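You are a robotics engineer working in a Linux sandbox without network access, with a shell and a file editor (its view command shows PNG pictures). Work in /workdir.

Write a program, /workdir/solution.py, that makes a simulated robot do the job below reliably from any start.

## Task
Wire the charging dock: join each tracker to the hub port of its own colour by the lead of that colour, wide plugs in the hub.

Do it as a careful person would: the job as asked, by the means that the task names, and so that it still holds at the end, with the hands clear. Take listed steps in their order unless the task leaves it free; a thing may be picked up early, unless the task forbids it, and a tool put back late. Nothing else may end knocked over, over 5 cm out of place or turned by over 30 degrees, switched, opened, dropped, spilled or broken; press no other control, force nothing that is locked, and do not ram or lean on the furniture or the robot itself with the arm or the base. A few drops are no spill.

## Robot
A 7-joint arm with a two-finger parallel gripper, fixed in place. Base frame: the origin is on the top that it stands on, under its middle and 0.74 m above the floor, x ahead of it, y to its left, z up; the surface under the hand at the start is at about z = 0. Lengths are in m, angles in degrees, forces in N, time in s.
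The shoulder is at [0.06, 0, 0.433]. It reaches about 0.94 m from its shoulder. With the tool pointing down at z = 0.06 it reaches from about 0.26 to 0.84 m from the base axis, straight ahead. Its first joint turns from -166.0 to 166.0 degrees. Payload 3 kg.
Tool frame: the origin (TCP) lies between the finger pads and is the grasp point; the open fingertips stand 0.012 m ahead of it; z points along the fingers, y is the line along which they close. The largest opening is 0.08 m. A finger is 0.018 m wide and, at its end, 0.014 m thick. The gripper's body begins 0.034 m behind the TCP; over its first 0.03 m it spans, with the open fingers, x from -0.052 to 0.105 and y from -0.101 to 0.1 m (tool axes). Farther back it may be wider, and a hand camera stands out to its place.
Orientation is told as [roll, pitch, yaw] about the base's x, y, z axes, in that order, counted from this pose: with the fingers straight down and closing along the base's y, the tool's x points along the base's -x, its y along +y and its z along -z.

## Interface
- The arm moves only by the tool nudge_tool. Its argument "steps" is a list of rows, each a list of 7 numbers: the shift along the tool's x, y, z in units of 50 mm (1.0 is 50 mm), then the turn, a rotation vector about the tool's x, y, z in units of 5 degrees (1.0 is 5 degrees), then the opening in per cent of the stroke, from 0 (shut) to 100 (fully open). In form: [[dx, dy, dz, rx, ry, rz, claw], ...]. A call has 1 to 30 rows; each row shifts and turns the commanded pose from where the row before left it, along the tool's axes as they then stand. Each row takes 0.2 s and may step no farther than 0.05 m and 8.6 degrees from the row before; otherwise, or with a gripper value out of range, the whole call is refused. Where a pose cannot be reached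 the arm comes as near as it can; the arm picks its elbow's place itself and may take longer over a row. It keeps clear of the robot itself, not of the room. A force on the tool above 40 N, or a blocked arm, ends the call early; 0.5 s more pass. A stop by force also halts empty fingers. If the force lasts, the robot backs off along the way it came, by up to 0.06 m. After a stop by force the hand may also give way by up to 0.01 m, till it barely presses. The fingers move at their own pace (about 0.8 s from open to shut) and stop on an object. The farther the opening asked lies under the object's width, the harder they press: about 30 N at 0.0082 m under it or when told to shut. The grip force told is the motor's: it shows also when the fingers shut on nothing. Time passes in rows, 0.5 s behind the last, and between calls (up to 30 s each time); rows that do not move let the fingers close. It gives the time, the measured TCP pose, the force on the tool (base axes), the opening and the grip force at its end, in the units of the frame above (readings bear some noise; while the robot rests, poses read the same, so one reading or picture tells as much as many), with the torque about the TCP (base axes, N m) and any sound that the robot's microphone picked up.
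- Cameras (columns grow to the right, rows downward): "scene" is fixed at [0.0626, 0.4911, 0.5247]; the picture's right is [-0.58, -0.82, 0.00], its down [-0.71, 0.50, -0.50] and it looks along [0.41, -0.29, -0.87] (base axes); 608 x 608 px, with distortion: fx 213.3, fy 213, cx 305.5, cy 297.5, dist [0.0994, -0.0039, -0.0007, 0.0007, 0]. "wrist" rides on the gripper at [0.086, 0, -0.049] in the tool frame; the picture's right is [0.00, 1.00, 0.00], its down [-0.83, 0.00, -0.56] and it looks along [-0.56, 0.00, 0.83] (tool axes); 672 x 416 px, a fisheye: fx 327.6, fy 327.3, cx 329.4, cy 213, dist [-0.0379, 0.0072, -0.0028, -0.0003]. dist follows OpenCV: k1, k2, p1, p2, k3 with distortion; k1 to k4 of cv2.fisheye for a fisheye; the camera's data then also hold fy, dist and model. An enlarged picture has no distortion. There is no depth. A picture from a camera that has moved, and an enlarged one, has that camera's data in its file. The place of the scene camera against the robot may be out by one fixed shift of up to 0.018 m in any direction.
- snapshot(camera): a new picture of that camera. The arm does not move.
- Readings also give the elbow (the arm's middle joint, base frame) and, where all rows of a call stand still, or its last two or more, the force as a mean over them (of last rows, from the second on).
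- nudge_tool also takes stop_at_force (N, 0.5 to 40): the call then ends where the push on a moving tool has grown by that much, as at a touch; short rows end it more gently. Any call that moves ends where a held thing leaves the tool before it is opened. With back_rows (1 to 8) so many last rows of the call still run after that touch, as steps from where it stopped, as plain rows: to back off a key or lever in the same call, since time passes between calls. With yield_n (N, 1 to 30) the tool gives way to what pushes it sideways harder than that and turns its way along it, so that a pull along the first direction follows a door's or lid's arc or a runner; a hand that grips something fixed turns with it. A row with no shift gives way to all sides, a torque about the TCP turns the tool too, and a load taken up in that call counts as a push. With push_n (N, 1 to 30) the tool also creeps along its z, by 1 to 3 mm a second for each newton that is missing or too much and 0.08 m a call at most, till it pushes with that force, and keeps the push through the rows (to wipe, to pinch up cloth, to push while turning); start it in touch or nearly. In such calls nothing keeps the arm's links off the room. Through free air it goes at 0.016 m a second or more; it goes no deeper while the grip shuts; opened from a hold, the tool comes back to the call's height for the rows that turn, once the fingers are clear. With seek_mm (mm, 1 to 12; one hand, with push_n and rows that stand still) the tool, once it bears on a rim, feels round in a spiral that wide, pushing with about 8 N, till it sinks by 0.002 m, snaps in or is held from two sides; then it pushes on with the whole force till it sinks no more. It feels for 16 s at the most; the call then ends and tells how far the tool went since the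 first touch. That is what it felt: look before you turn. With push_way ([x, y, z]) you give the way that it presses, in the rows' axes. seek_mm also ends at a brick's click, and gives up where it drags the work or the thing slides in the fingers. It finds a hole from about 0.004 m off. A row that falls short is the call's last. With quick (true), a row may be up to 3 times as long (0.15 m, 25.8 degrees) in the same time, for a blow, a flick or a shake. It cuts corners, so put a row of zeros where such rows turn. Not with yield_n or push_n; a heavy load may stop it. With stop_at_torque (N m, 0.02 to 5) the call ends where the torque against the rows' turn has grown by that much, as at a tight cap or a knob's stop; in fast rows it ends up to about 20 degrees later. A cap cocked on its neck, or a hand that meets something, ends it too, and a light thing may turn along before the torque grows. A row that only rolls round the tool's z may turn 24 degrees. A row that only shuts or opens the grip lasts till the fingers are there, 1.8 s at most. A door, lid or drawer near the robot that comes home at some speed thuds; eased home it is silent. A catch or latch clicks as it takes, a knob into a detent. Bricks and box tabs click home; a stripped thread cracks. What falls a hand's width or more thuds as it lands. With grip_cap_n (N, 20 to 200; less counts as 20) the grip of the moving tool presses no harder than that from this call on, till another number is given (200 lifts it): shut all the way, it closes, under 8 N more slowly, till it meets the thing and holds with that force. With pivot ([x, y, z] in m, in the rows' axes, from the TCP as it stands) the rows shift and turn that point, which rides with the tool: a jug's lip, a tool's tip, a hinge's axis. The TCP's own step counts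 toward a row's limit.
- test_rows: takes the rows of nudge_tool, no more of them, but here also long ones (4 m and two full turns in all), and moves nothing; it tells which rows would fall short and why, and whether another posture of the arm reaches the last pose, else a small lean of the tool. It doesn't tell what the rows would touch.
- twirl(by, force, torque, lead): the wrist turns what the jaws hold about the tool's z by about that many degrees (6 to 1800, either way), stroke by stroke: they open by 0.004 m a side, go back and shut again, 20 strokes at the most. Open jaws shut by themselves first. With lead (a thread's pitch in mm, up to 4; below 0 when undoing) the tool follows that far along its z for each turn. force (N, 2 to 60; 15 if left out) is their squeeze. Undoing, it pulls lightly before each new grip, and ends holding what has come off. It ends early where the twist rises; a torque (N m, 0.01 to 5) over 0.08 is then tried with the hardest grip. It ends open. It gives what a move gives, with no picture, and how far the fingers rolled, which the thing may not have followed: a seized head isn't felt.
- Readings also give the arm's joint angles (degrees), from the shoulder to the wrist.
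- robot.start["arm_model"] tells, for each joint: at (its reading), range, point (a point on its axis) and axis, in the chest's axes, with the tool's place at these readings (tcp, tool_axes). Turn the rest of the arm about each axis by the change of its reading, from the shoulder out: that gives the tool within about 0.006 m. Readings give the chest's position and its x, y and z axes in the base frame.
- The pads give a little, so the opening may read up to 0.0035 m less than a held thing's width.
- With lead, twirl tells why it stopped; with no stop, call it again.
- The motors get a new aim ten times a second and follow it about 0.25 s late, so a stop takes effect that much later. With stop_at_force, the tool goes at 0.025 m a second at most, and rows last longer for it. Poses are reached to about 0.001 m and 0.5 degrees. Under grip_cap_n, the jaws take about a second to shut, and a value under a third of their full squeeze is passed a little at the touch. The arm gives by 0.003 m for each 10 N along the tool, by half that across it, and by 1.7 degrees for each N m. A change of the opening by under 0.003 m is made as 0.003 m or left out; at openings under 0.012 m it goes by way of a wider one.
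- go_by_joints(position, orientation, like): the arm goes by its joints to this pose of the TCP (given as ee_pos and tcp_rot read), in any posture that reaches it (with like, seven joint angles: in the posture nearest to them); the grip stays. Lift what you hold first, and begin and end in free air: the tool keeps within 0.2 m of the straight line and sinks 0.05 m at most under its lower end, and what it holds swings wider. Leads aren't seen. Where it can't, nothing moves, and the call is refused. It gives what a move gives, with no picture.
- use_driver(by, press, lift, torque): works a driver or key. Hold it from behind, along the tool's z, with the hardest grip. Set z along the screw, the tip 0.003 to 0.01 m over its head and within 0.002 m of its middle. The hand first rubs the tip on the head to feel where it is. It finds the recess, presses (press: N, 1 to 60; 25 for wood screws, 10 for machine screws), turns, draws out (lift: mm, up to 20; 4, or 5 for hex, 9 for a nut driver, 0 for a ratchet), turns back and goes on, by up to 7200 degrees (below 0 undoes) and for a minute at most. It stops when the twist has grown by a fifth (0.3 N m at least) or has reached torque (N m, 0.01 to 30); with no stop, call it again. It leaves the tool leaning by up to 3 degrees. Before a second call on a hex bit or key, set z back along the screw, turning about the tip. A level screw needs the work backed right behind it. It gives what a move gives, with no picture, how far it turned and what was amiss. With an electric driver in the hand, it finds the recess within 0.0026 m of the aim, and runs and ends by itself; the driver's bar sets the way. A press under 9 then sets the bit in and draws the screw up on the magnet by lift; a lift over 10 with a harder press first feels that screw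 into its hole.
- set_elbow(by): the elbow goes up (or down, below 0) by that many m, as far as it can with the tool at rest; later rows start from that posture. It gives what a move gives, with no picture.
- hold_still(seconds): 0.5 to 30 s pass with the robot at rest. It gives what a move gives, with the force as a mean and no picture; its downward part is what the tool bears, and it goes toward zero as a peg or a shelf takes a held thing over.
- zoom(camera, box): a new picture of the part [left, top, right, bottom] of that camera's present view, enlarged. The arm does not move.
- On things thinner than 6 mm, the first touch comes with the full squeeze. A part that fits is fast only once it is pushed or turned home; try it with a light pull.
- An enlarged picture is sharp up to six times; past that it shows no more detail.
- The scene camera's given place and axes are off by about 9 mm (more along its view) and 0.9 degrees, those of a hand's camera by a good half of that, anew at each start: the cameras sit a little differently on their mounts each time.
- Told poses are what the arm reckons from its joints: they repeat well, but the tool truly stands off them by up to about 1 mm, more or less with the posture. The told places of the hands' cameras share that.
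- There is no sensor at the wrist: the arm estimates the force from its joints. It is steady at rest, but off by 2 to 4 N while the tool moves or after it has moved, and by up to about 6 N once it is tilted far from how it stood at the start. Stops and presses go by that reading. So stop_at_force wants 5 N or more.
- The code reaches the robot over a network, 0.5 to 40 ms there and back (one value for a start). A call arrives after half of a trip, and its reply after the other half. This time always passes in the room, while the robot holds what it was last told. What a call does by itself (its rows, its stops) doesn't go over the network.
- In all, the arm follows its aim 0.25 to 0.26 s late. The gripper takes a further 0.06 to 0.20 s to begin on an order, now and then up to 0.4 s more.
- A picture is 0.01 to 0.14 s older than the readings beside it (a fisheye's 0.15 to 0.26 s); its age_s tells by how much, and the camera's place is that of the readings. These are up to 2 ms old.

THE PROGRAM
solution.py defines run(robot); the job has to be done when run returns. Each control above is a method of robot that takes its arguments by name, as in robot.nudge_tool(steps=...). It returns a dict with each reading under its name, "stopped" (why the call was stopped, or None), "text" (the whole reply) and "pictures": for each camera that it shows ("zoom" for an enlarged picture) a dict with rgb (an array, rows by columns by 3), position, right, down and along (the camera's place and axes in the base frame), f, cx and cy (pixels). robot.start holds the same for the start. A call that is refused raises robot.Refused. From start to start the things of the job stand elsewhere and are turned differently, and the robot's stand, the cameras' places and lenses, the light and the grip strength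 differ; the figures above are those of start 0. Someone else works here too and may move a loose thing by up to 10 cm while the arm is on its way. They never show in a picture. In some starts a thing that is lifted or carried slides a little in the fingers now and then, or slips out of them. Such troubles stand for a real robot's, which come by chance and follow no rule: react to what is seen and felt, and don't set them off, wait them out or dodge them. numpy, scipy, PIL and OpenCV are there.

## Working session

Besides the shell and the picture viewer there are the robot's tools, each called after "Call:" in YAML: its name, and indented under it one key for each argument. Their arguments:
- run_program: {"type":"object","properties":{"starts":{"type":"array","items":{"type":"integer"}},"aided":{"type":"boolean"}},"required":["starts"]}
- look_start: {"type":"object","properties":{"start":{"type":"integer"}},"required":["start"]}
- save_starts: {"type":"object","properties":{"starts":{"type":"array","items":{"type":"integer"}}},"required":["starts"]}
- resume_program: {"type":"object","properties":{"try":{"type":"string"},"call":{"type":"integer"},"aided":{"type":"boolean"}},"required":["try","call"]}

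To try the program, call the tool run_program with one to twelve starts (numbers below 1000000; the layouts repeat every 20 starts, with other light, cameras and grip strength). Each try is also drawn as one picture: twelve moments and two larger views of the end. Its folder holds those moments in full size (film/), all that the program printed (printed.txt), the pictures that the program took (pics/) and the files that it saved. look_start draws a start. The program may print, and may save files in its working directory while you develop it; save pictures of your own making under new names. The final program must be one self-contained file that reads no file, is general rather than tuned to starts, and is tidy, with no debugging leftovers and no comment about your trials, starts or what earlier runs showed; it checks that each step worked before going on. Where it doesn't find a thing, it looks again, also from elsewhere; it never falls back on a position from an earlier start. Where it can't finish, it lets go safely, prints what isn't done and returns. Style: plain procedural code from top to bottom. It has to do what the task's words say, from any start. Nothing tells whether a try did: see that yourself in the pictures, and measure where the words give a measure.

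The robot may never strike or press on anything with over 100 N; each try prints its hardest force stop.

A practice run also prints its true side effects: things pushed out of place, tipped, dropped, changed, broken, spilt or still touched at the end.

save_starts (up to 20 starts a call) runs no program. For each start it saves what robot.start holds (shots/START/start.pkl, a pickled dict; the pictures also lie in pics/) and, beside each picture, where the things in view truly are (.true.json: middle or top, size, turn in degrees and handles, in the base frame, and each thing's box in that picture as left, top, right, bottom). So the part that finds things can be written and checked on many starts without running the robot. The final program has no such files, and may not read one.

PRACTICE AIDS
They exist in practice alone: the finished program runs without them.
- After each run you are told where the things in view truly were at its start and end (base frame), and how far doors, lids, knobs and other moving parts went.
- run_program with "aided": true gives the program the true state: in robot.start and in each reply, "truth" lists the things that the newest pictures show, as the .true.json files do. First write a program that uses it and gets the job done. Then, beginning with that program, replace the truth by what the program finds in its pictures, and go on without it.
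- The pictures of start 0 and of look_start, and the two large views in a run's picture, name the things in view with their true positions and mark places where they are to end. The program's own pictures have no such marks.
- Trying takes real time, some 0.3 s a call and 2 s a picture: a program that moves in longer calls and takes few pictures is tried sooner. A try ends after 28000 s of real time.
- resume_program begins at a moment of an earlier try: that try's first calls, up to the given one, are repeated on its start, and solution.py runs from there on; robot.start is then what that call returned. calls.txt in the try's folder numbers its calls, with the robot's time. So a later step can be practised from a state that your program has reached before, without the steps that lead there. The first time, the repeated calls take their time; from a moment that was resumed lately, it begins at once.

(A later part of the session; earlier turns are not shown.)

```bash
cd /workdir; cat src/e_bench.py src/f_grip.py
```

```text
# ---------------------------------------------------------------- keeping track of the bench

def missing(bench, colour):
    return [kind for kind in TIP if (colour, kind) not in bench["seated"]]


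def seats(bench, colour):
    return [bench["ports"][colour, kind] for kind in TIP if (colour, kind) in bench["seated"]]


def port_of(plug):
    return plug["colour"], plug["kind"]


def mate_of(port):
    return port[0], "wide" if port[1] == "narrow" else "narrow"


def lost_ports(bench):
    return [port for port in bench["ports"] if port not in bench["seated"] and port not in map(port_of, bench["plugs"])]


@functools.lru_cache(maxsize=None)
def map_points():
    columns, rows = np.meshgrid(np.arange(MAP_SHAPE[1]), np.arange(MAP_SHAPE[0]))
    return np.stack([MAP_CORNER[0] + columns * MAP_CELL, MAP_CORNER[1] + rows * MAP_CELL, 0 * rows + 0.003], -1)


def plainly_seen(view, evidence, point, margin):
    """Whether a place on the bench lies in the picture with that much room round it, and not behind the hand."""
    pixels = project(view, point + margin * box_corners((-1, 1), (0, 1), (0,)))
    ahead = project(view, point + margin * WAY)
    return in_picture(view, np.vstack([pixels, ahead])).all() and sample(evidence["clear"], pixels).min() > 0.5


def update_plugs(bench, view, evidence, colour):
    """Merge what a picture shows of a colour's loose plugs with what was known of them."""
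    kinds = missing(bench, colour)
    fresh = [plug for plug in find_plugs(view, evidence, colour, seats(bench, colour))
             if plainly_seen(view, evidence, plug["pose"][:3], 0.012) and abs(plug["pose"][0]) < 0.40 and plug["pose"][1] < 0.29]
    older = [plug for plug in bench["plugs"] if plug["colour"] == colour and not plainly_seen(view, evidence, plug["pose"][:3], 0.02)]
    for plug in older:
        plug["score"] = min(plug["score"], 0.7)
    kept = []
    for plug in sorted(fresh + older, key=lambda p: -p["score"]):
        if len(kept) < len(kinds) and all(np.linalg.norm(plug["pose"][:2] - other["pose"][:2]) > 0.011 for other in kept):
            kept.append(plug)
    kept.sort(key=lambda p: -p["wideness"])
    if len(kept) == 1 and kept[0]["wideness"] < 0:
        kinds = kinds[-1:]
    for plug, kind in zip(kept, kinds):
        plug["kind"] = kind
    bench["plugs"] = [plug for plug in bench["plugs"] if plug["colour"] != colour] + kept


def look_down(arm, bench, x, y, height, size):
    """Take a picture from straight above a place and enter the leads and plugs in it: (view, evidence)."""
    camera_to(arm, np.array([x, y, height]), WAY, np.clip(np.degrees(np.arctan2(y + 0.01, height)), 22, 32))
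    view = look(arm, size, (330, 170))
    evidence = bench_evidence(view)
    pixels = project(view, map_points())
    seen = in_picture(view, pixels) & (sample(evidence["clear"], pixels) > 0.9)
    for colour in COLOURS:
        bench["map"][colour][seen] = sample(evidence["cords"][colour], pixels[seen]) > 0.55
        if missing(bench, colour):
            update_plugs(bench, view, evidence, colour)
    return view, evidence


def along_the_dock(arm, bench, count):
    """Places spread along the row of ports, the nearer end first."""
    places = np.linspace(min(bench["ports"].values()) + 0.03, max(bench["ports"].values()), count)
    return places if arm["pos"][0] < places.mean() else places[::-1]


def survey(arm, bench, closely=False):
    """Look over the whole bench in front of the dock."""
    bench["plugs"] = []
    if not closely:
        for x in along_the_dock(arm, bench, 3):
            look_down(arm, bench, x, 0.14, 0.27, 330)
    else:
        for y in (0.06, 0.17):
            for x in along_the_dock(arm, bench, 4):
                look_down(arm, bench, 1.15 * x, y, 0.21, 320)
    print("survey", [(p["colour"][0] + p["kind"][0], round(p["score"], 2), *(p["pose"][:2] * 1000).round().astype(int).tolist(), round((np.degrees(p["pose"][3]) + 270) % 360 - 180)) for p in bench["plugs"]])  #dbg


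def inspect(arm, bench, plug):
    """Look at a plug from right above: (plug, view, evidence), or None where it isn't there any more."""
    for _ in range(3):
        place = plug["pose"][:3]
        x, y, _ = place - 0.025 * heading(plug["pose"][3])
        view, evidence = look_down(arm, bench, x, np.clip(y, 0.075, 0.19), 0.21, 330)
        near = [other for other in bench["plugs"]
                if other["colour"] == plug["colour"] and plainly_seen(view, evidence, other["pose"][:3], 0.012)]
        if not near:
            return None
        plug = min(near, key=lambda other: np.linalg.norm(other["pose"][:3] - place) + 0.03 * (other["kind"] != plug["kind"]))
        if np.linalg.norm(plug["pose"][:3] - place) < 0.025:
            break
    return plug, view, evidence


def guess_plug(arm, bench, port):
    """Follow the cord of a plug that doesn't show from its other end, and take the plug to lie where the cord is lost to view.

    Gives (plug, view, evidence), or None where the other end isn't known either."""
    ends = [plug["pose"] for plug in bench["plugs"] if port_of(plug) == mate_of(port)]
    if mate_of(port) in bench["seated"]:
        ends = [home_pose(bench, mate_of(port))]
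    if not ends:
        return None
    end = ends[0]
    middle = np.mean(np.r_[map_points()[bench["map"][port[0]] > 0, 0], end[0]])
    view, evidence = look_down(arm, bench, np.clip(middle, end[0] - 0.1, end[0] + 0.1), 0.12, 0.27, 400)
    places, directions, _ = follow_cord(view, evidence, port[0], end, lying, CORD_LENGTH)
    pose = np.r_[places[-1, :2] - COLLAR_END * heading(directions[-1])[:2], LYING_Z, directions[-1], 0]
    return {"colour": port[0], "kind": port[1], "pose": pose, "score": 0.0, "on edge": False, "wideness": 0.0,
            "hidden cord": min(CORD_LENGTH - CORD_STEP * len(places), 0.08)}, view, evidence


def home_pose(bench, port):
    return np.array([bench["ports"][port], SEATED_Y, PORT_Z, WAY_YAW, 0])


def judge_seat(view, evidence, bench, port):
    """Enter whether a picture from above shows this plug in its port, and whether it stands proud or askew. Gives its pose."""
    home, fits = home_pose(bench, port), []
    for turn in (0, -0.2, 0.2):
        score, pose = fit_plug(view, evidence[port[0]], plug_outline(*BODY[port[1]]), home + (-SEATED_Y * turn, 0, 0, turn, 0),
                               level_play(0.0007, 0.003, 0.04), (0.0012, 0.0006))
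        fits.append((score - abs(turn) / 2, pose))
    score, pose = max(fits, key=lambda fit: fit[0])
    askew = pose[3] - WAY_YAW
    print("seat", *port, round(score, 2), ((pose - home) * 1000).round(1))  #dbg
    bench["seated"].discard(port)
    bench["proud"].discard(port)
    if score > 0.45 and abs(pose[0] + pose[1] * askew - home[0]) < 0.003 and pose[1] < TIP[port[1]] + 0.001:
        bench["seated"].add(port)
        bench["plugs"] = [plug for plug in bench["plugs"] if port_of(plug) != port]
        if pose[1] > bench["limits"][port] or abs(askew) > 0.12 + 0.06 * bench["reseated"][port]:
            bench["proud"].add(port)
    return pose


def look_at_seat(arm, bench, port):
    return judge_seat(*look_down(arm, bench, bench["ports"][port], 0.06, 0.21, 380), bench, port)


def confirm_seat(arm, bench, port, snapped):
    """Look at a plug that was just pushed, and note how far out it may show from now on. It isn't home before it has snapped."""
    bench["seated"].add(port)
    if snapped:
        bench["limits"][port] = SEATED_Y + 0.003
    pose = look_at_seat(arm, bench, port)
    if port not in bench["proud"]:
        bench["limits"][port] = np.clip(pose[1], SEATED_Y - 0.0008, SEATED_Y + 0.0005) + 0.0025


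def check_seats(arm, bench):
    """Look at every plug that should be seated, and once more from right above at those that don't seem to be."""
    ports, places = sorted(bench["seated"]), along_the_dock(arm, bench, 3)
    for x in places:
        near = [port for port in ports if places[np.abs(places - bench["ports"][port]).argmin()] == x]
        if near:
            view, evidence = look_down(arm, bench, x, 0.035, 0.22, 380)
            for port in near:
                judge_seat(view, evidence, bench, port)
    for port in ports:
        if port not in bench["seated"] - bench["proud"]:
            look_at_seat(arm, bench, port)
    arm["popped"] = False


# ---------------------------------------------------------------- choosing the next plug

def covering(bench, colour, place):
    """How much the lead of that colour, once plugged in, would be in the way of taking a plug at this place."""
    a, b = bench["ports"][colour, "wide"], bench["ports"][colour, "narrow"]
    share = np.linspace(0, 1, 60)
    bow = np.c_[a + (b - a) * np.interp(share, (0, 0.14, 0.4, 0.6, 0.86, 1), (0, 0.02, 0.35, 0.65, 0.98, 1)),
                np.interp(share, (0, 0.4, 0.5, 0.6, 1), (0, 0.14, 0.155, 0.14, 0))]
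    x, y = place[:2]
    beneath = np.exp(-(min(abs(x - a), abs(x - b)) / 0.035) ** 2) * np.interp(y, (0.05, 0.09), (1.5, 0))
    return np.exp(-(np.linalg.norm(bow - (x, y), axis=1).min() / 0.02) ** 2) + beneath


def first_end_price(bench, plug):
    """The trouble of beginning a lead with this plug: its mate should not come to lie under the port, nor far across it."""
    price = 3 * plug["on edge"]
    for mate in bench["plugs"]:
        if port_of(mate) == mate_of(port_of(plug)):
            port, side = bench["ports"][port_of(plug)], np.sign(mate["pose"][0] - plug["pose"][0])
            gap, span = side * (mate["pose"][0] - port), side * (bench["ports"][port_of(mate)] - port)
            price += 2 * np.exp(-(gap / 0.045) ** 2) + (gap < 0) * (1.5 * (span > 0) - 6 * gap) + np.interp(gap, (-0.16, -0.11), (5, 0))
    near = np.linalg.norm(map_points()[::2, ::2] - plug["pose"][:3], axis=-1) < 0.018
    return price + sum(layer[::2, ::2][near].sum() for name, layer in bench["map"].items() if name != plug["colour"]) / 40


def next_plug(bench):
    """Lead by lead from the hub outward, since finished leads crowd the bench before the hub.

    A plug that was just moved comes first, and one that gives trouble waits."""
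    left = [plug for plug in bench["plugs"] if bench["tries"][port_of(plug)] < MOST_TRIES]

    def rank(plug):
        middle = np.mean([other["pose"][0] for other in left if other["colour"] == plug["colour"]])
        tries = bench["tries"][port_of(plug)]
        return (port_of(plug) != bench["moved"], tries // 5 + (tries > 0 and plug["score"] < 0.5),
                -len(seats(bench, plug["colour"])), abs(middle), first_end_price(bench, plug))

    return min(left, key=rank, default=None)


# ---------------------------------------------------------------- choosing a grip

def hand_points(tip, axes, opening):
    """With the fingertips' middle at tip: the lowest corners of the hand, its camera and its fingers, with a little to spare."""
    body = [(x * side, y, z) for x, z in ((0.007, -0.033), (0.021, -0.033), (0.0255, -0.047), (0.03, -0.06))
            for side in (-1, 1) for y in np.linspace(-0.104, 0.104, 27)]
    camera = [(x, y, z) for x, z in ((0.07, -0.056), (0.099, -0.038), (0.108, -0.055)) for y in (-0.024, 0, 0.024)]
    fingers = [(x, side * (opening / 2 + y), z) for x in (-0.01, 0, 0.01) for side in (-1, 1)
               for y, z in ((0, FINGERTIP), (0.007, FINGERTIP), (0.0155, FINGERTIP), (0.021, -0.012))]
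    return np.array(body + camera + fingers) @ axes.T + tcp_of(tip, axes)


def hand_clear(arm, bench, tip, axes, opening):
    """Whether the fingertips can come straight down to this place past the dock, the seated plugs and the robot's plate."""
    points = hand_points(tip, axes, opening)
    x, y, z = points.T
    hit = (np.abs(x) < 0.305) & (((y < 0.001) & (z < HUB_TOP + 0.001)) | ((y < 0.007) & (z < 0.008)))
    for port in bench["seated"]:
        half = np.where(y < SEATED_Y - SHOULDER, BODY[port[1]][0] / 2, 0.004)
        hit |= (np.abs(x - bench["ports"][port]) < half + 0.0005) & (y < 0.038) & (z < PORT_Z + 0.006)
    return not (hit | (points @ arm["frame"].T + arm["origin"] < PLATE_CORNER).all(1)).any()


def beyond_the_dock(tip, axes):
    """How far the hand reaches out low past the ends of the dock, where other things stand."""
    x, _, z = hand_points(tip, axes, 0.02).T
    return max(0.0, np.abs(x[z < 0.12]).max(initial=0) - 0.38)


def clutter_round(view, evidence, bench, plug, far_end, cord):
    """What lies and hangs round a plug and its cord: places on the bench with their weights, and places in the air.

    Far_end holds the places of its own lead's other end, where that is plugged in."""
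    colour, frame = plug["colour"], plug_frames(plug["pose"])
    places = np.stack(np.meshgrid(plug["pose"][0] + np.arange(-80, 81) * 0.002, np.arange(135) * 0.002), -1)
    half = BODY[plug["kind"]][0] / 2 + 0.002
    weights, in_air = np.zeros(places.shape[:2]), np.zeros(places.shape[:2], bool)
    for name in COLOURS:
        layer = cord_layer(view, evidence, name, cord if name == colour else ())
        if name in (colour, "white"):
            hide(view, layer, box_corners((SHOULDER - 0.002 if name == colour else 0.011, 0.025), (-half, half), (-0.004, 0.004)) @ frame + plug["pose"][:3])
        if name == colour:
            hide(view, layer, box_corners((-0.026, SHOULDER), (-0.0055, 0.0055), (-0.002, 0.002)) @ frame + plug["pose"][:3])
        low, high = (in_picture(view, pixels) & (sample(layer, pixels) > 0.55) for pixels in (project(view, level(places)) for level in (lying, hanging)))
        tied = len(seats(bench, name))
        if tied:
            in_air |= high & (places[..., 1] < 0.11)
            low &= (places[..., 1] > 0.075) | (tied == 1 and name != colour)
        weights = np.maximum(weights, low * (TIED if tied else LOOSE))
    for other in bench["plugs"]:
        if port_of(other) != port_of(plug):
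            along, across = np.moveaxis((places - other["pose"][:2]) @ plug_frames(other["pose"])[:2, :2].T, -1, 0)
            weights[(np.abs(along - 0.003) < 0.019) & (np.abs(across) < BODY[other["kind"]][0] / 2)] = THICK
    known = [np.c_[np.full(40, bench["ports"][port]), np.linspace(0.005, 0.05, 40)] for port in bench["seated"]]
    return places[weights > 0], weights[weights > 0], np.vstack([places[in_air]] + known + 4 * [far_end[:, :2]])


def grip_options(plug, cord, directions, seen):
    """Ways to take a plug: by its body or collar for the port, or anywhere on it or its cord to move it on the bench.

    With a run-in the fingers land that much nearer the tip and sweep back, pushing leads off the plug, which may slide along.
    A plug that stands on its edge is taken for the port by rolling it flat to one side."""
    middle, yaw = plug["pose"][:3], plug["pose"][3]
    width = BODY["on edge" if plug["on edge"] else plug["kind"]][0]
    holds = [("body", min(toe, 0.005 if run_in else 1) - 0.009 * np.cos(np.radians(tilt)), tilt, turn, run_in, price)
             for tilt, toe, price in ((14, 0.008, 0), (7, 0.008, 0.1), (14, 0.003, 0.3), (25, 0.009, 0.05), (35, 0.009, 0.3))
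             for turn in range(-30, 31, 10) for run_in in (0, 0.014, 0.024, 0.034)]
    holds += [("collar", COLLAR_HOLD - abs(turn) / 8000, 7, turn, run_in, 0.5 + abs(turn) / 40)
              for turn in (-8, 0, 8) for run_in in (-0.002, 0.012, 0.024, 0.036, 0.048)]
    if plug["on edge"]:
        holds = []
    holds += [("any", place, tilt, turn + reverse, 0, 3 + reverse / 180 + abs(place) * 15 + tilt / 100)
              for place in (-0.024, -0.012, 0, 0.01, 0.02) for tilt in (7, 30) for turn in range(-45, 46, 15) for reverse in (0, 180)]
    options = []
    for hold, place, tilt, turn, run_in, price in holds if plug["score"] else ():
        askew = np.radians(abs((turn + 90) % 180 - 90))
        foremost = place + run_in + 0.009 + width / 2 * np.sin(askew)
        opening = (width if foremost > SHOULDER - 0.002 else 0.006) / np.cos(askew) + 0.022 * np.tan(askew) + 0.0065
        options.append({"hold": hold, "place": place, "tilt": tilt, "yaw": yaw + np.radians(turn), "opening": opening,
                        "tip": middle + heading(yaw) * place, "run-in": heading(yaw) * run_in, "cord": 0.0,
                        "price": price + 4 * askew ** 2 + (0.2 + 8 * run_in if run_in > 0 else 0)})
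    for index, tilt, turn in itertools.product(range(4, len(cord) - 2), (7, 20), (0, -0.4, 0.4)):
        if seen[index - 1:index + 2].all() and cord[index][1] < 0.232:
            options.append({"hold": "cord", "tilt": tilt, "yaw": directions[index] + np.pi + turn, "opening": 0.0125 + 0.015 * abs(turn),
                            "tip": cord[index], "run-in": np.zeros(3), "cord": index * CORD_STEP + plug.get("hidden cord", 0),
                            "stretch": cord[index - 2:index + 3], "price": 3.3 + 0.06 * index + abs(turn) + tilt / 100})
    for side in (-1, 1) if plug["on edge"] else ():
        gap, aside = BODY[plug["kind"]][0] + 0.0015, side * np.cross(UP, heading(yaw))
        options.append({"hold": "rolling", "place": -0.001, "tilt": 2, "roll": 16 * side, "yaw": yaw, "opening": gap,
                        "tip": middle - 0.001 * heading(yaw) - (gap / 2 + 0.001) * aside, "run-in": np.zeros(3), "cord": 0.0,
                        "draw": 1.1 * gap * aside, "price": 0.5})
    return options


def finger_zones(places, grips, margin):
    """For each grip and place, where the fingers land: whether it is between them, under one, or swept by the run-in."""
    yaws, openings = (np.array([[grip[key]] for grip in grips]) for key in ("yaw", "opening"))
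    tips, run_ins = (np.array([grip[key] for grip in grips]) for key in ("tip", "run-in"))
    dx, dy = np.moveaxis(places - (tips + run_ins)[:, None, :2], -1, 0)
    ahead = dx * np.cos(yaws) + dy * np.sin(yaws)
    out = np.abs(dy * np.cos(yaws) - dx * np.sin(yaws)) - openings / 2
    level_with = (ahead > -0.012) & (ahead < 0.009 + margin)
    swept = (out < 0.0155) & (ahead <= -0.012) & (ahead > -0.012 - np.linalg.norm(run_ins, axis=1, keepdims=True))
    return level_with & (out < margin), level_with & (out >= margin) & (out < 0.0155), swept


def by_price(grips, low, weights, in_air):
    """The grips in the order of their price, to which is added what their fingers would catch, tread on or sweep."""
    between, under, swept = finger_zones(low, grips, 0.001)
    prices = (between + under * np.where(weights == THICK, 1, 0.06 / weights) + 0.05 * swept) @ weights
    between, under, swept = finger_zones(in_air, grips, 0.003)
    prices += TIED * between.sum(1) + (under + swept / 3) @ np.interp(in_air[:, 1], (0.07, 0.11), (0.18, 0.06))
    return sorted((dict(grip, price=grip["price"] + price) for grip, price in zip(grips, prices)), key=lambda grip: grip["price"])


def carry_axes(grip):
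    """The tool's axes with the held plug level and pointing into the ports. The pads set a body square, but not a collar."""
    return tool_axes(WAY, grip["tilt"], grip["roll"] if grip["hold"] == "collar" else 0)


def seated_tip(bench, plug, grip):
    """Where the fingertips are with the plug home in its port."""
    return np.array([bench["ports"][port_of(plug)], SEATED_Y - grip["place"], PORT_Z - plug["pose"][2] + grip["tip"][2]])


def fitted_in(arm, bench, plug, option):
    """The option as a grip, with the least roll that lifts the hand's near end over the dock. None where there is no room."""
    if option["hold"] == "rolling":
        grip = dict(option, axes=tool_axes(heading(option["yaw"]), option["tilt"], option["roll"]))
        room = all(hand_clear(arm, bench, tip, grip["axes"], grip["opening"]) and not beyond_the_dock(tip, grip["axes"]) and tip[1] < 0.225
                   for tip in (grip["tip"], grip["tip"] + grip["draw"]))
        return grip if room else None
    side = -np.sign(np.cos(option["yaw"]))
    thin = option["hold"] in ("cord", "collar") or option["opening"] < 0.014 or option["place"] < SHOULDER
    for roll in (0, 3) if thin else (0, 4, 8, 11):
        height = 0.009 * np.sin(np.radians(option["tilt"])) + (option["opening"] / 2 + 0.014) * np.sin(np.radians(roll))
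        if roll and height > (0.003 if thin else 0.0075):
            break
        grip = dict(option, tip=above(option["tip"], height), roll=side * roll,
                    axes=tool_axes(heading(option["yaw"]), option["tilt"], side * roll))
        if all(hand_clear(arm, bench, grip["tip"] + share * grip["run-in"], grip["axes"], grip["opening"]) for share in (0, 1)):
            grip["price"] += 0.03 * roll + 15 * beyond_the_dock(grip["tip"], grip["axes"]) + 60 * max(grip["tip"][1] - 0.235, 0)
            if grip["hold"] in ("any", "cord"):
                return grip
            held = BODY[plug["kind"]][0] if grip["hold"] == "body" else 0.005
            seat = seated_tip(bench, plug, grip)
            grip["price"] += 0.3 * (not hand_clear(arm, bench, seat, tool_axes(WAY, grip["tilt"] - 5), held))
            return grip if hand_clear(arm, bench, seat, carry_axes(grip), held) else None
    return None


def slack(bench, colour, place, used):
    """How much cord is to spare between a seated plug of that colour, if any, and a place that much cord from the other plug."""
    return min((CORD_LENGTH - 0.07 - used - np.hypot(place[0] - x, place[1] - 0.067) for x in seats(bench, colour)), default=1.0)


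def way_out(arm, bench, plug, grip, clutter):
    """The shifts that draw a gripped plug out from under the dock's face and whatever lies or hangs over it ahead of the fingers.

    The fingers rise before the long part, so as to pass over the cords behind them."""
    middle, way = plug["pose"][:3], heading(plug["pose"][3])
    along, across = ((clutter - middle[:2]) @ plug_frames(plug["pose"])[:2, :2].T).T
    over = along[(np.abs(across) < 0.011) & (along > (grip["tip"] - middle) @ way) & (along < 0.025)]
    under = max(0.005 - middle[1] - TIP[plug["kind"]] * way[1], 0.0)
    first = [0.001 * UP - under * WAY] if under else []
    if grip["hold"] == "cord":
        lift, back = 0.04 * UP, 0.06 * unit(lying(grip["tip"]) - middle)
    elif len(over) > 2:
        lift, back = 0.012 * UP - under * WAY, -way * min(0.03 - over.min(), 0.06)
    else:
        return first
    for shift in (back, 0.7 * back - 0.015 * WAY, 0.5 * back, -0.025 * WAY):
        if slack(bench, plug["colour"], grip["tip"] + shift, grip["cord"]) > 0 \
                and all(hand_clear(arm, bench, grip["tip"] + lift + share * shift, grip["axes"], 0.016) for share in (0.5, 1)):
            return first + [lift, lift + shift]
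    return first


def follow_arch(arm, bench, plug, grip, view):
    """A cord may arch over other leads. A second picture, from aside, tells how high it passes, and the grip is moved there."""
    aside = unit(np.cross(UP, grip["stretch"][-1] - grip["stretch"][0]))
    x, y, _ = grip["tip"] + 0.045 * aside * np.sign((grip["tip"] - view["centre"]) @ aside)
    other, evidence = look_down(arm, bench, x, np.clip(y, 0.06, 0.19), 0.21, 330)
    soft = cv2.GaussianBlur(evidence["cords"][plug["colour"]], (0, 0), 0.0008 * other["focal"] / other["centre"][2])
    stretches = np.array([on_level(view, project(view, grip["stretch"]), z) for z in np.arange(0.002, 0.05, 0.002)])
    scores = sample(soft, project(other, stretches)).mean(1)
    best = np.argmax(scores - 4 * stretches[:, 0, 2])
    print("arch", round(scores[best], 2), ((stretches[best, 2] - grip["tip"]) * 1000).round())  #dbg
    if scores[best] > 0.4:
        grip["tip"] = above(stretches[best, 2], max(grip["tip"][2], stretches[best, 2, 2] - 0.011))


def likeness(grip, old):
    """What it adds to the price of a grip that the old one did no good."""
    if grip["hold"] != old["hold"]:
        return 0
    telling = "roll" if grip["hold"] == "rolling" else "tilt"
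    return 1 + (grip[telling] == old[telling])


def plan_grip(arm, bench, plug, view, evidence):
    """The cheapest grip that the hand has room for and the arm can reach. Holds that missed cost more, and chance brings in others."""
    port, far_end = port_of(plug), np.zeros((0, 3))
    if mate_of(port) in bench["seated"]:
        places, _, seen = follow_cord(view, evidence, plug["colour"], home_pose(bench, mate_of(port)), hanging, 0.09)
        far_end = places[seen]
    cord = follow_cord(view, evidence, plug["colour"], plug["pose"], lying, 0.17, far_end)
    low, weights, in_air = clutter_round(view, evidence, bench, plug, far_end, cord[0])
    yaw = plug["pose"][3]  #dbg
    grips = [grip for grip in (fitted_in(arm, bench, plug, option) for option in grip_options(plug, *cord)) if grip]
    for grip, chance in zip(grips, np.random.default_rng(bench["tries"][port]).random(len(grips))):
        grip["price"] += 0.3 * max(bench["tries"][port] - 2, 0) * chance
        grip["price"] += sum(likeness(grip, old) for old in bench["missed"][port] if old)
    refused = []
    for grip in by_price(grips, low, weights, in_air) if grips else ():
        if grip["price"] > 12 + bench["tries"][port] or any(angle_between(grip["axes"], axes) < 4 for axes in refused):
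            continue
        pos = tcp_of(grip["tip"], grip["axes"])
        poses = [(above(pos), grip["axes"]), (pos, grip["axes"]), (above(pos), grip["axes"])]
        if grip["hold"] not in ("any", "cord"):
            home = tcp_of(seated_tip(bench, plug, grip), carry_axes(grip))
            poses += [(above(home - 0.04 * WAY), carry_axes(grip)), (home, carry_axes(grip))]
        if in_reach(arm, *poses):
            grip["way out"] = way_out(arm, bench, plug, grip, np.vstack([low, in_air]))
            print("grip", grip["hold"], "at %d tilt %d turn %d roll %d open %d" % (-grip["cord"] * 1000 or grip["place"] * 1000, grip["tilt"], (np.degrees(grip["yaw"] - yaw) + 180) % 360 - 180, grip["roll"], grip["opening"] * 1000), "run-in %d" % (grip["run-in"] @ heading(yaw) * 1000), "out", (grip["way out"][-1][:2] * 1000).round() if grip["way out"] else "[0. 0.]", "price %.2f" % grip["price"], "refused", len(refused))  #dbg
            return grip
        refused.append(grip["axes"])
    return None
```

```bash
cd /workdir; cat src/g_run.py
```

```text
# ---------------------------------------------------------------- handling plugs

def let_go(arm, least=0.012):
    """Open just enough, draw back from the plug's shoulder, and lift the fingers straight up."""
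    move(arm, leg(opening=max(arm["width"] + 0.004, least)))
    back = arm["aim"] - 0.002 * unit(arm["aim_axes"][:, 0] * (1, 1, 0))
    fly(arm, leg(back), leg(back + 0.014 * UP, step=0.007), leg(above(back), step=0.025))


def come_down(arm, tip, axes, opening=None):
    """Lower the fingertips to a place, feeling the way over the last part. Gives the height by which they fell short."""
    place = tcp_of(tip, axes)
    hover = above(place, CARRY_Z if beyond_the_dock(tip, axes) else max(0.057, place[2] + 0.025))
    if not fly(arm, *rise(arm), leg(above(place), axes, opening, step=0.035), leg(hover, step=0.02)):
        return np.inf
    move(arm, leg(place, step=0.005), stop_at_force=7)
    miss = arm["pos"] - place
    return miss[2] if np.linalg.norm(miss[:2]) < 0.003 else np.inf


def holds_as_meant(arm, bench, plug, hold):
    """Whether the fingers' width is that of the part that they were to close on, with nothing caught beside it."""
    widths = [BODY[kind][0] for kind in missing(bench, plug["colour"])]
    spans = {"body": [(width - 0.0018, width + 0.0004) for width in widths], "collar": [(0.0035, 0.0062)],
             "any": [(0.0004, width + 0.0004) for width in widths], "cord": [(0.0004, 0.003)]}
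    return any(least < arm["width"] < most for least, most in spans.get(hold, ()))


def roll_flat(arm, grip):
    """Roll a plug off its edge and into the gap between the fingers, where its cord can't twist it back.

    The higher finger's edge stands on the plug and draws it aside and down, till the lower finger is on the bench."""
    level = tool_axes(heading(grip["yaw"]), grip["tilt"])
    top = arm["aim"] + FINGERTIP * arm["aim_axes"][:, 2] - 0.002 * UP
    low = above(top + grip["draw"], (grip["opening"] / 2 + FINGER_THICKNESS) * np.sin(np.radians(abs(grip["roll"]))) - 0.002)
    move(arm, *[leg(tcp_of(tip, grip["axes"]), grip["axes"], step=0.002) for tip in (top, top + grip["draw"] / 2, low)],
         leg(tcp_of(above(low, -0.0005), level), level, rows=4), stop_at_force=22)


def take(arm, bench, plug, grip):
    """Close the fingers on a plug and draw it clear. False, with the hand up again, where they hold nothing or too much."""
    left = come_down(arm, grip["tip"] + grip["run-in"], grip["axes"], grip["opening"])
    sweeps = np.linalg.norm(grip["run-in"]) > 0.005
    if left < (0.016 if grip["hold"] == "rolling" else (0.002 if sweeps else 0.0045) * (1 if bench["tries"][port_of(plug)] < 4 else 3)):
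        if grip["hold"] == "rolling":
            roll_flat(arm, grip)
        elif grip["run-in"].any():
            move(arm, leg(tcp_of(grip["tip"], grip["axes"]) + UP * max(left, 0), grip["axes"], step=0.005), stop_at_force=10)
        move(arm, leg(opening=0))
        grip["tip"] = arm["pos"] + FINGERTIP * arm["axes"][:, 2]
        if grip["hold"] in ("body", "any") and abs(arm["width"] - 0.0084) < 0.0006:
            plug["on edge"], grip["hold"] = True, "any"
        if grip["hold"] == "rolling" and holds_as_meant(arm, bench, plug, "body"):
            grip["hold"] = "body"
        if holds_as_meant(arm, bench, plug, grip["hold"]):
            if move(arm, *[leg(arm["aim"] + shift, step=0.005) for shift in grip["way out"]], stop_at_force=10):
                return True
        print("take failed", round(left * 1000, 1), arm["width"])  #dbg
        move(arm, leg(opening=max(grip["opening"], arm["width"] + 0.004)))
    else: print("take failed", round(left * 1000, 1))  #dbg
    fly(arm, leg(arm["aim"] + 0.014 * UP, step=0.007), leg(above(arm["aim"]), step=0.02))
    return False


def crowding(bench, colour, places):
    """How much the other leads and plugs would be in the way of a plug of that colour at each of these places."""
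    crowd = cv2.blur(np.max([layer * (0.4 if name == colour else 1) for name, layer in bench["map"].items()], 0), (46, 56))
    return [30 * sample(crowd, (np.array([[x, y + 0.005]]) - MAP_CORNER) / MAP_CELL)[0]
            + sum(covering(bench, name, (x, y)) for name in COLOURS if len(seats(bench, name)) == 2)
            + sum(3 * np.exp(-(np.linalg.norm(other["pose"][:2] - (x, y)) / 0.035) ** 2) for other in bench["plugs"])
            for x, y in places]


def free_spots(arm, bench, plug, grip):
    """Poses (x, y, yaw) for laying a plug down, the best first: clear of other leads, and where its own cord lets it lie.

    The plug stays on its side of its mate, as each crossing of the two twists the cord."""
    colour, side = plug["colour"], bench["curl"] * (1 if plug["kind"] == "wide" else -1)
    ends = seats(bench, colour) + [other["pose"][0] for other in bench["plugs"] if other["colour"] == colour]
    end = ends[0] if ends else plug["pose"][0] - 0.06 * side
    if side * (plug["pose"][0] - end) < -0.03:
        side = -side
    used = max(grip["cord"], 0.03)
    chance = np.random.default_rng(bench["tries"][port_of(plug)])
    places = [(x, y) for x in np.arange(-0.26, 0.24, 0.015) for y in (0.06, 0.08, 0.10, 0.12, 0.145, 0.17) if -0.13 < side * (x - end) < 0.22]
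    spots = []
    for (x, y), price in zip(places, crowding(bench, colour, places)):
        gap = side * (x - end)
        price += 0.6 * chance.random() + 6 * np.linalg.norm(plug["pose"][:2] - (x, y)) + 3 * abs(x - bench["ports"][port_of(plug)]) \
            + 3 * np.exp(-(gap / 0.04) ** 2) + np.interp(gap, (-0.13, 0.05), (5, 0)) + 3 * (plug["on edge"] and y < 0.1)
        splay = np.arctan2(x - end - 0.06 * side, 0.13)
        for turn in np.arange(-3, 4) * 0.3:
            behind = np.array([x, y, 0]) + (COLLAR_END - used) * heading(WAY_YAW + turn)
            spare = slack(bench, colour, behind, used)
            if behind[1] < 0.24 and spare > 0:
                spots.append((price + abs(turn - splay) + 0.5 * abs(turn) + 25 * max(0.08 - spare, 0), x, y, WAY_YAW + turn))
    return [spot[1:] for spot in sorted(spots)]


def put_down(arm, bench, plug, grip):
    """Lay the held plug on a free part of the bench. One that dangles by its cord is turned only once it is there."""
    height = max(grip["tip"][2] - plug["pose"][2] + LYING_Z, 0)
    askew = plug["pose"][3] - grip["yaw"]
    if grip["hold"] == "cord":
        reach = spin(-grip["yaw"] * UP) @ (plug["pose"][:3] - grip["tip"])
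    else:
        askew = np.pi * round(askew / np.pi)
        reach = -grip["place"] * heading(askew)
    tip, axes = above(arm["aim"] + FINGERTIP * arm["aim_axes"][:, 2], height), arm["aim_axes"]
    refused = set()
    for x, y, yaw in free_spots(arm, bench, plug, grip):
        to = above(np.array([x, y, 0]) - spin((yaw - askew) * UP) @ reach, height)
        to_axes = tool_axes(heading(yaw - askew), grip["tilt"], grip["roll"] * (grip["hold"] != "body"))
        if yaw in refused or not hand_clear(arm, bench, to, to_axes, 0.022):
            continue
        if in_reach(arm, (above(arm["aim"]), arm["aim_axes"]), (above(to), to_axes), (tcp_of(to, to_axes), to_axes)):
            plug = dict(plug, pose=np.array([x, y, LYING_Z, yaw, 0]))
            tip, axes = to, to_axes
            break
        refused.add(yaw)
    print("put down", (plug["pose"][:2] * 1000).round(), round((np.degrees(plug["pose"][3]) + 270) % 360 - 180))  #dbg
    if grip["hold"] == "cord":
        fly(arm, *rise(arm), leg(above(tip), step=0.02))
    come_down(arm, tip, axes)
    let_go(arm, 0.012 if grip["hold"] == "cord" else 0.022)
    bench["plugs"].append(plug)
    bench["moved"] = port_of(plug)


def carry(arm, bench, to, axes):
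    """Lift the held plug and bring the hand to a pose. Past seated leads it goes nose first, so that they slide off its cord."""
    start = above(arm["aim"])
    slanted = spin(UP * np.sign(to[0] - start[0])) @ axes
    by_way_of = [(start + 0.25 * (to - start), slanted), (to, slanted)]
    if len(bench["seated"]) < 2 or abs(to[0] - start[0]) < 0.08 \
            or not in_reach(arm, (start, arm["aim_axes"]), *by_way_of, (to, axes)):
        by_way_of = []
    return fly(arm, leg(start, step=0.02), *[leg(*pose, step=0.03) for pose in by_way_of], leg(to, axes, step=0.03), leg())


def see_in_hand(arm, bench, plug, expected, doubted):
    """The kind and pose of the held plug, which should be near the expected pose. None where no picture shows it.

    It is taken to lie level, unless that is doubted or the picture plainly tells otherwise."""
    view = look(arm, 200, (330, 290))
    white = plug["colour"] == "white"
    evidence = lead_evidence(view, 0.085)["light" if white else plug["colour"]]
    plainly = 0 if doubted else 0.3 if white else 0.07
    fits = []
    for kind in missing(bench, plug["colour"]):
        if arm["width"] < 0.009 or abs(arm["width"] - BODY[kind][0]) < 0.002:
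            outline = plug_outline(*BODY[kind], 0.0004 * (arm["width"] > 0.009))
            gaps = (0.002, 0.001, 0.0005, 0.0003)
            score, level = fit_plug(view, evidence, outline, expected, level_play(0.0015, 0.005, 0.05), gaps, 0.002, white)
            free_score, free = fit_plug(view, evidence, outline, level, np.diag([0.001, 0.004, 0.004, 0.04, 0.15]), gaps, 0.004, white)
            print("in hand", kind, round(score, 2), ((level - expected) * 1000).round(1), round(free_score, 2), ((free - expected) * 1000).round(1))  #dbg
            fits.append((free_score, kind, free) if free_score > score + plainly else (score, kind, level))
    score, kind, pose = max(fits, key=lambda fit: fit[0], default=(0, None, None))
    return (kind, pose) if score > 0.6 and abs(pose[4]) < 0.3 else None


def line_up(arm, bench, port, pose):
    """The tool's place and axes with the held plug home in the port, and the plug's middle from the TCP then.

    The nose is set a little high, as it dips under the push, or as nearly so as the hand has room for. None where it has none."""
    for pitch in (0.04, 0, *np.clip(pose[4], (-0.05, -0.1), (0.07, 0.1))):
        turn = plug_frames(np.r_[0, 0, 0, WAY_YAW, pitch]).T @ plug_frames(pose)
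        offset, axes = turn @ (pose[:3] - arm["pos"]), turn @ arm["axes"]
        home = np.array([bench["ports"][port], SEATED_Y, PORT_Z - pitch * SEATED_Y]) - offset
        if hand_clear(arm, bench, home + FINGERTIP * axes[:, 2], axes, arm["width"]):
            return home, axes, offset
    return None


def collar_grip(arm, bench, pose):
    """The grip on the collar of a plug that sits in its port at this pose, with the fingers as upright as there is room for."""
    way = heading(pose[3])
    tip = pose[:3] + COLLAR_HOLD * way - 0.008 * UP
    tilt = next((tilt for tilt in (5, 11, 17) if hand_clear(arm, bench, tip + 0.008 * WAY, tool_axes(WAY, tilt - 3), 0.005)), 23)
    return {"hold": "collar", "place": COLLAR_HOLD, "tilt": tilt, "roll": 0, "yaw": pose[3], "axes": tool_axes(way, tilt),
            "opening": 0.015, "tip": tip, "run-in": -0.002 * way, "cord": 0.0, "way out": []}


def press(arm, travel=0.017):
    """Press the held plug into its port, hard, and ease off again. Tells whether it snapped home.

    The hand is led a little down and nose up, against the way in which the arm gives."""
    onward = leg(arm["aim"] + travel * (WAY - 0.12 * UP), spin(3 * travel * NOSE_UP) @ arm["aim_axes"], step=0.003)
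    still_pushing = move(arm, onward, stop_at_force=34)
    snapped = "snap" in arm["heard"]
    print("press", snapped, still_pushing, arm["width"], arm["reply"]["force"])  #dbg
    if still_pushing:
        move(arm, leg(arm["pos"], arm["axes"]))
    return snapped


def push_home(arm, bench, plug, hold, home, unsure):
    """From just before the port, press the plug in; home is where the TCP would then be. Where it doesn't snap, press on its shoulder.

    Where its line is unsure it feels for the port first. One that doesn't sink then may yet sit in a stiff port's mouth.
    Tells whether the plug went in, and whether it was heard to snap."""
    farthest, axes = TIP[plug["kind"]] - SEATED_Y - 0.002, arm["aim_axes"]
    if unsure:
        move(arm, leg(rows=3), push_n=25, seek_mm=3.5, push_way=(axes.T @ WAY).tolist())
        arm["aim"], arm["aim_axes"] = arm["pos"], arm["axes"]
        short = arm["pos"][1] - home[1]
        print("seek", arm["heard"], round(short * 1000, 1), arm["reply"].get("the tool went since the first touch"))  #dbg
        if "snap" in arm["heard"] or short < -0.005:
            return short > -0.005, short > -0.005
        if short > farthest - 0.0005:
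            move(arm, leg(home - short * WAY, axes, step=0.001))
    if press(arm, arm["aim"][1] - home[1] + (0.004 if hold == "body" else 0.012)):
        return True, True
    short = arm["pos"][1] - home[1] + 0.0005
    print("short", round(short * 1000, 1))  #dbg
    if not -0.005 < short < farthest:
        return False, False
    if hold == "body":
        grip = collar_grip(arm, bench, home_pose(bench, port_of(plug)) + (0, farthest, 0, 0, 0))
        move(arm, leg(opening=arm["width"] + 0.004))
        move(arm, leg(tcp_of(grip["tip"], grip["axes"]), grip["axes"], step=0.007), leg(rows=2), leg(opening=0))
    return True, holds_as_meant(arm, bench, plug, "collar") and press(arm)


def plug_in(arm, bench, plug, grip):
    """Carry the held plug to its port, push it home, let go and look. False, still holding it, where it didn't go in."""
    axes = carry_axes(grip)
    home = tcp_of(seated_tip(bench, plug, grip), axes)
    if not carry(arm, bench, above(home - 0.04 * WAY), axes):
        return False
    offset = home_pose(bench, port_of(plug))[:3] - home
    for attempt in range(3):
        seen = holds_as_meant(arm, bench, plug, grip["hold"]) and see_in_hand(arm, bench, plug, np.r_[arm["pos"] + offset, WAY_YAW, 0], attempt == 1)
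        if not seen:
            plug["on edge"] = grip["hold"] == "collar"
            return False
        plug["kind"], pose = seen
        lined_up = line_up(arm, bench, port_of(plug), pose)
        if not lined_up:
            return False
        home, axes, offset = lined_up
        before = home - WAY * (TIP[plug["kind"]] - SEATED_Y + 0.0025)
        if fly(arm, leg(before - 0.006 * WAY + 0.02 * UP, axes, step=0.02), leg(before - 0.004 * WAY, step=0.008), leg(before)):
            went_in, snapped = push_home(arm, bench, plug, grip["hold"], home, attempt > 0 or abs(pose[4]) > 0.03)
            if went_in:
                let_go(arm)
                bench["limits"][port_of(plug)] = 0.0
                confirm_seat(arm, bench, port_of(plug), snapped)
                return True
        fly(arm, leg(before - 0.004 * WAY, axes, step=0.006), leg(above(home - 0.04 * WAY), step=0.02), leg())
    return False


def deliver(arm, bench, plug, grip):
    """Bring the held plug into its port if it is held for that, else to a better place on the bench."""
    bench["plugs"] = [other for other in bench["plugs"] if port_of(other) != port_of(plug)]
    if grip["hold"] in ("body", "collar") and plug_in(arm, bench, plug, grip):
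        return
    if arm["width"] > 0.0004:
        put_down(arm, bench, plug, grip)
    else:
        let_go(arm)


def handle(arm, bench, port, plug):
    """One try at a loose plug. One that doesn't show, or shows badly and was missed last time, is sought along its cord."""
    bench["tries"][port] += 1
    bench["moved"] = None
    doubtful = plug is None or (plug["score"] < 0.6 and len(bench["missed"][port]) % 2)
    seen = guess_plug(arm, bench, port) if doubtful else inspect(arm, bench, plug)
    if seen:
        plug, view, evidence = seen
        print("=====", plug["colour"], plug["kind"], round(plug["score"], 2), (plug["pose"][:2] * 1000).round(1), round((np.degrees(plug["pose"][3]) + 270) % 360 - 180), plug["on edge"], round(plug["wideness"], 2))  #dbg
        grip = plan_grip(arm, bench, plug, view, evidence)
        if grip and grip["hold"] == "cord":
            follow_arch(arm, bench, plug, grip, view)
        if grip and take(arm, bench, plug, grip):
            bench["missed"][port] = []
            deliver(arm, bench, plug, grip)
        else:
            bench["missed"][port].append(grip)
            bench["moved"] = port if grip and grip["hold"] == "rolling" else None


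def reseat(arm, bench, port):
    """One try at a plug that isn't known to be home: press it in, or on every third try draw it out and plug it in anew.

    Where the fingers missed it, it may droop from its port; then it is taken lower down and laid on the bench."""
    pose = look_at_seat(arm, bench, port)
    bench["reseated"][port] += 1
    if port not in bench["proud"]:
        return
    print("=====", *port, "proud")  #dbg
    bench["seated"].remove(port)
    droop = 0.008 * (len(bench["missed"][port]) % 3)
    plug = {"colour": port[0], "kind": port[1], "pose": pose - (0, 0, droop, 0, 0), "score": 1.0, "on edge": False, "wideness": 0.0}
    grip = collar_grip(arm, bench, plug["pose"])
    snapped = False
    if take(arm, bench, plug, grip):
        bench["missed"][port] = []
        straight = above(np.array([bench["ports"][port], arm["aim"][1]]), arm["aim"][2])
        move(arm, leg(straight, tool_axes(WAY, grip["tilt"]), step=0.003))
        if droop or bench["reseated"][port] % 3 == 0:
            bench["proud"].remove(port)
            fly(arm, leg(arm["aim"] - 0.02 * WAY, step=0.005))
            deliver(arm, bench, plug, dict(grip, hold="any") if droop else grip)
            return
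        snapped = press(arm)
        let_go(arm)
    else:
        bench["missed"][port].append(grip)
    confirm_seat(arm, bench, port, snapped)


def find_ports(arm):
    """The ports' places, measured anew where the first pictures of the dock don't agree."""
    for afresh in (False, True, True):
        hub = search_hub(arm, afresh)
        ports = hub and measure_dock(arm, hub)
        if ports:
            return ports
    return None


def first_look(arm, ports):
    """What is known of the bench after one look over it. Curl tells on which side of the narrow plugs the wide ones lie."""
    bench = {"ports": ports, "seated": set(), "proud": set(), "limits": {}, "plugs": [], "tries": dict.fromkeys(ports, 0),
             "reseated": dict.fromkeys(ports, 0), "missed": {port: [] for port in ports}, "moved": None,
             "map": {colour: np.zeros(MAP_SHAPE, np.float32) for colour in COLOURS}}
    survey(arm, bench)
    places = {port_of(plug): plug["pose"][0] for plug in bench["plugs"]}
    gaps = [x - places.get(mate_of(port), x) for port, x in places.items() if port[1] == "wide"]
    return dict(bench, curl=1 if sum(gaps) >= 0 else -1)


def run(robot):
    arm = {"robot": robot, "mount": np.zeros(7), "opening": 0.08, "origin": np.zeros(3), "frame": np.eye(3), "popped": False}
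    note(arm, robot.start)
    ports = find_ports(arm)
    if ports is None:
        print("Not done: the dock's ports were not found, so no lead is plugged in.")
        return
    print(ports)  #dbg
    arm["opening"] = 0.022
    bench = first_look(arm, ports)
    surveys, checked = 0, False
    for _ in range(MOST_STEPS):
        proud = [port for port in sorted(bench["proud"]) if bench["reseated"][port] < MOST_RESEATS]
        lost = [port for port in lost_ports(bench) if bench["tries"][port] < MOST_TRIES]
        plug = next_plug(bench)
        if arm["popped"] or not (plug or proud or checked):
            check_seats(arm, bench)
            checked = True
        elif lost and surveys < (1 if plug else 2):
            survey(arm, bench, closely=surveys > 0)
            surveys += 1
        elif proud or plug or lost:
            seated = len(bench["seated"])
            if proud:
                reseat(arm, bench, proud[0])
            else:
                handle(arm, bench, port_of(plug) if plug else min(lost, key=bench["tries"].get), plug)
            checked = False
            if len(bench["seated"]) != seated or not bench["plugs"]:
                surveys = 0
        else:
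            break
        if arm["reply"]["t"] > LIMIT: break  #dbg
    fly(arm, *rise(arm), leg(np.array([0.0, 0.15, 0.18]), tool_axes(WAY, 30)))
    look(arm)  #dbg
    left = [f"{kind} {colour}" for colour, kind in ports if (colour, kind) not in bench["seated"] - bench["proud"]]
    print("Not done: these plugs are not in their ports: " + ", ".join(left) if left else "All five leads are plugged in.")
LIMIT = 700  #dbg
```

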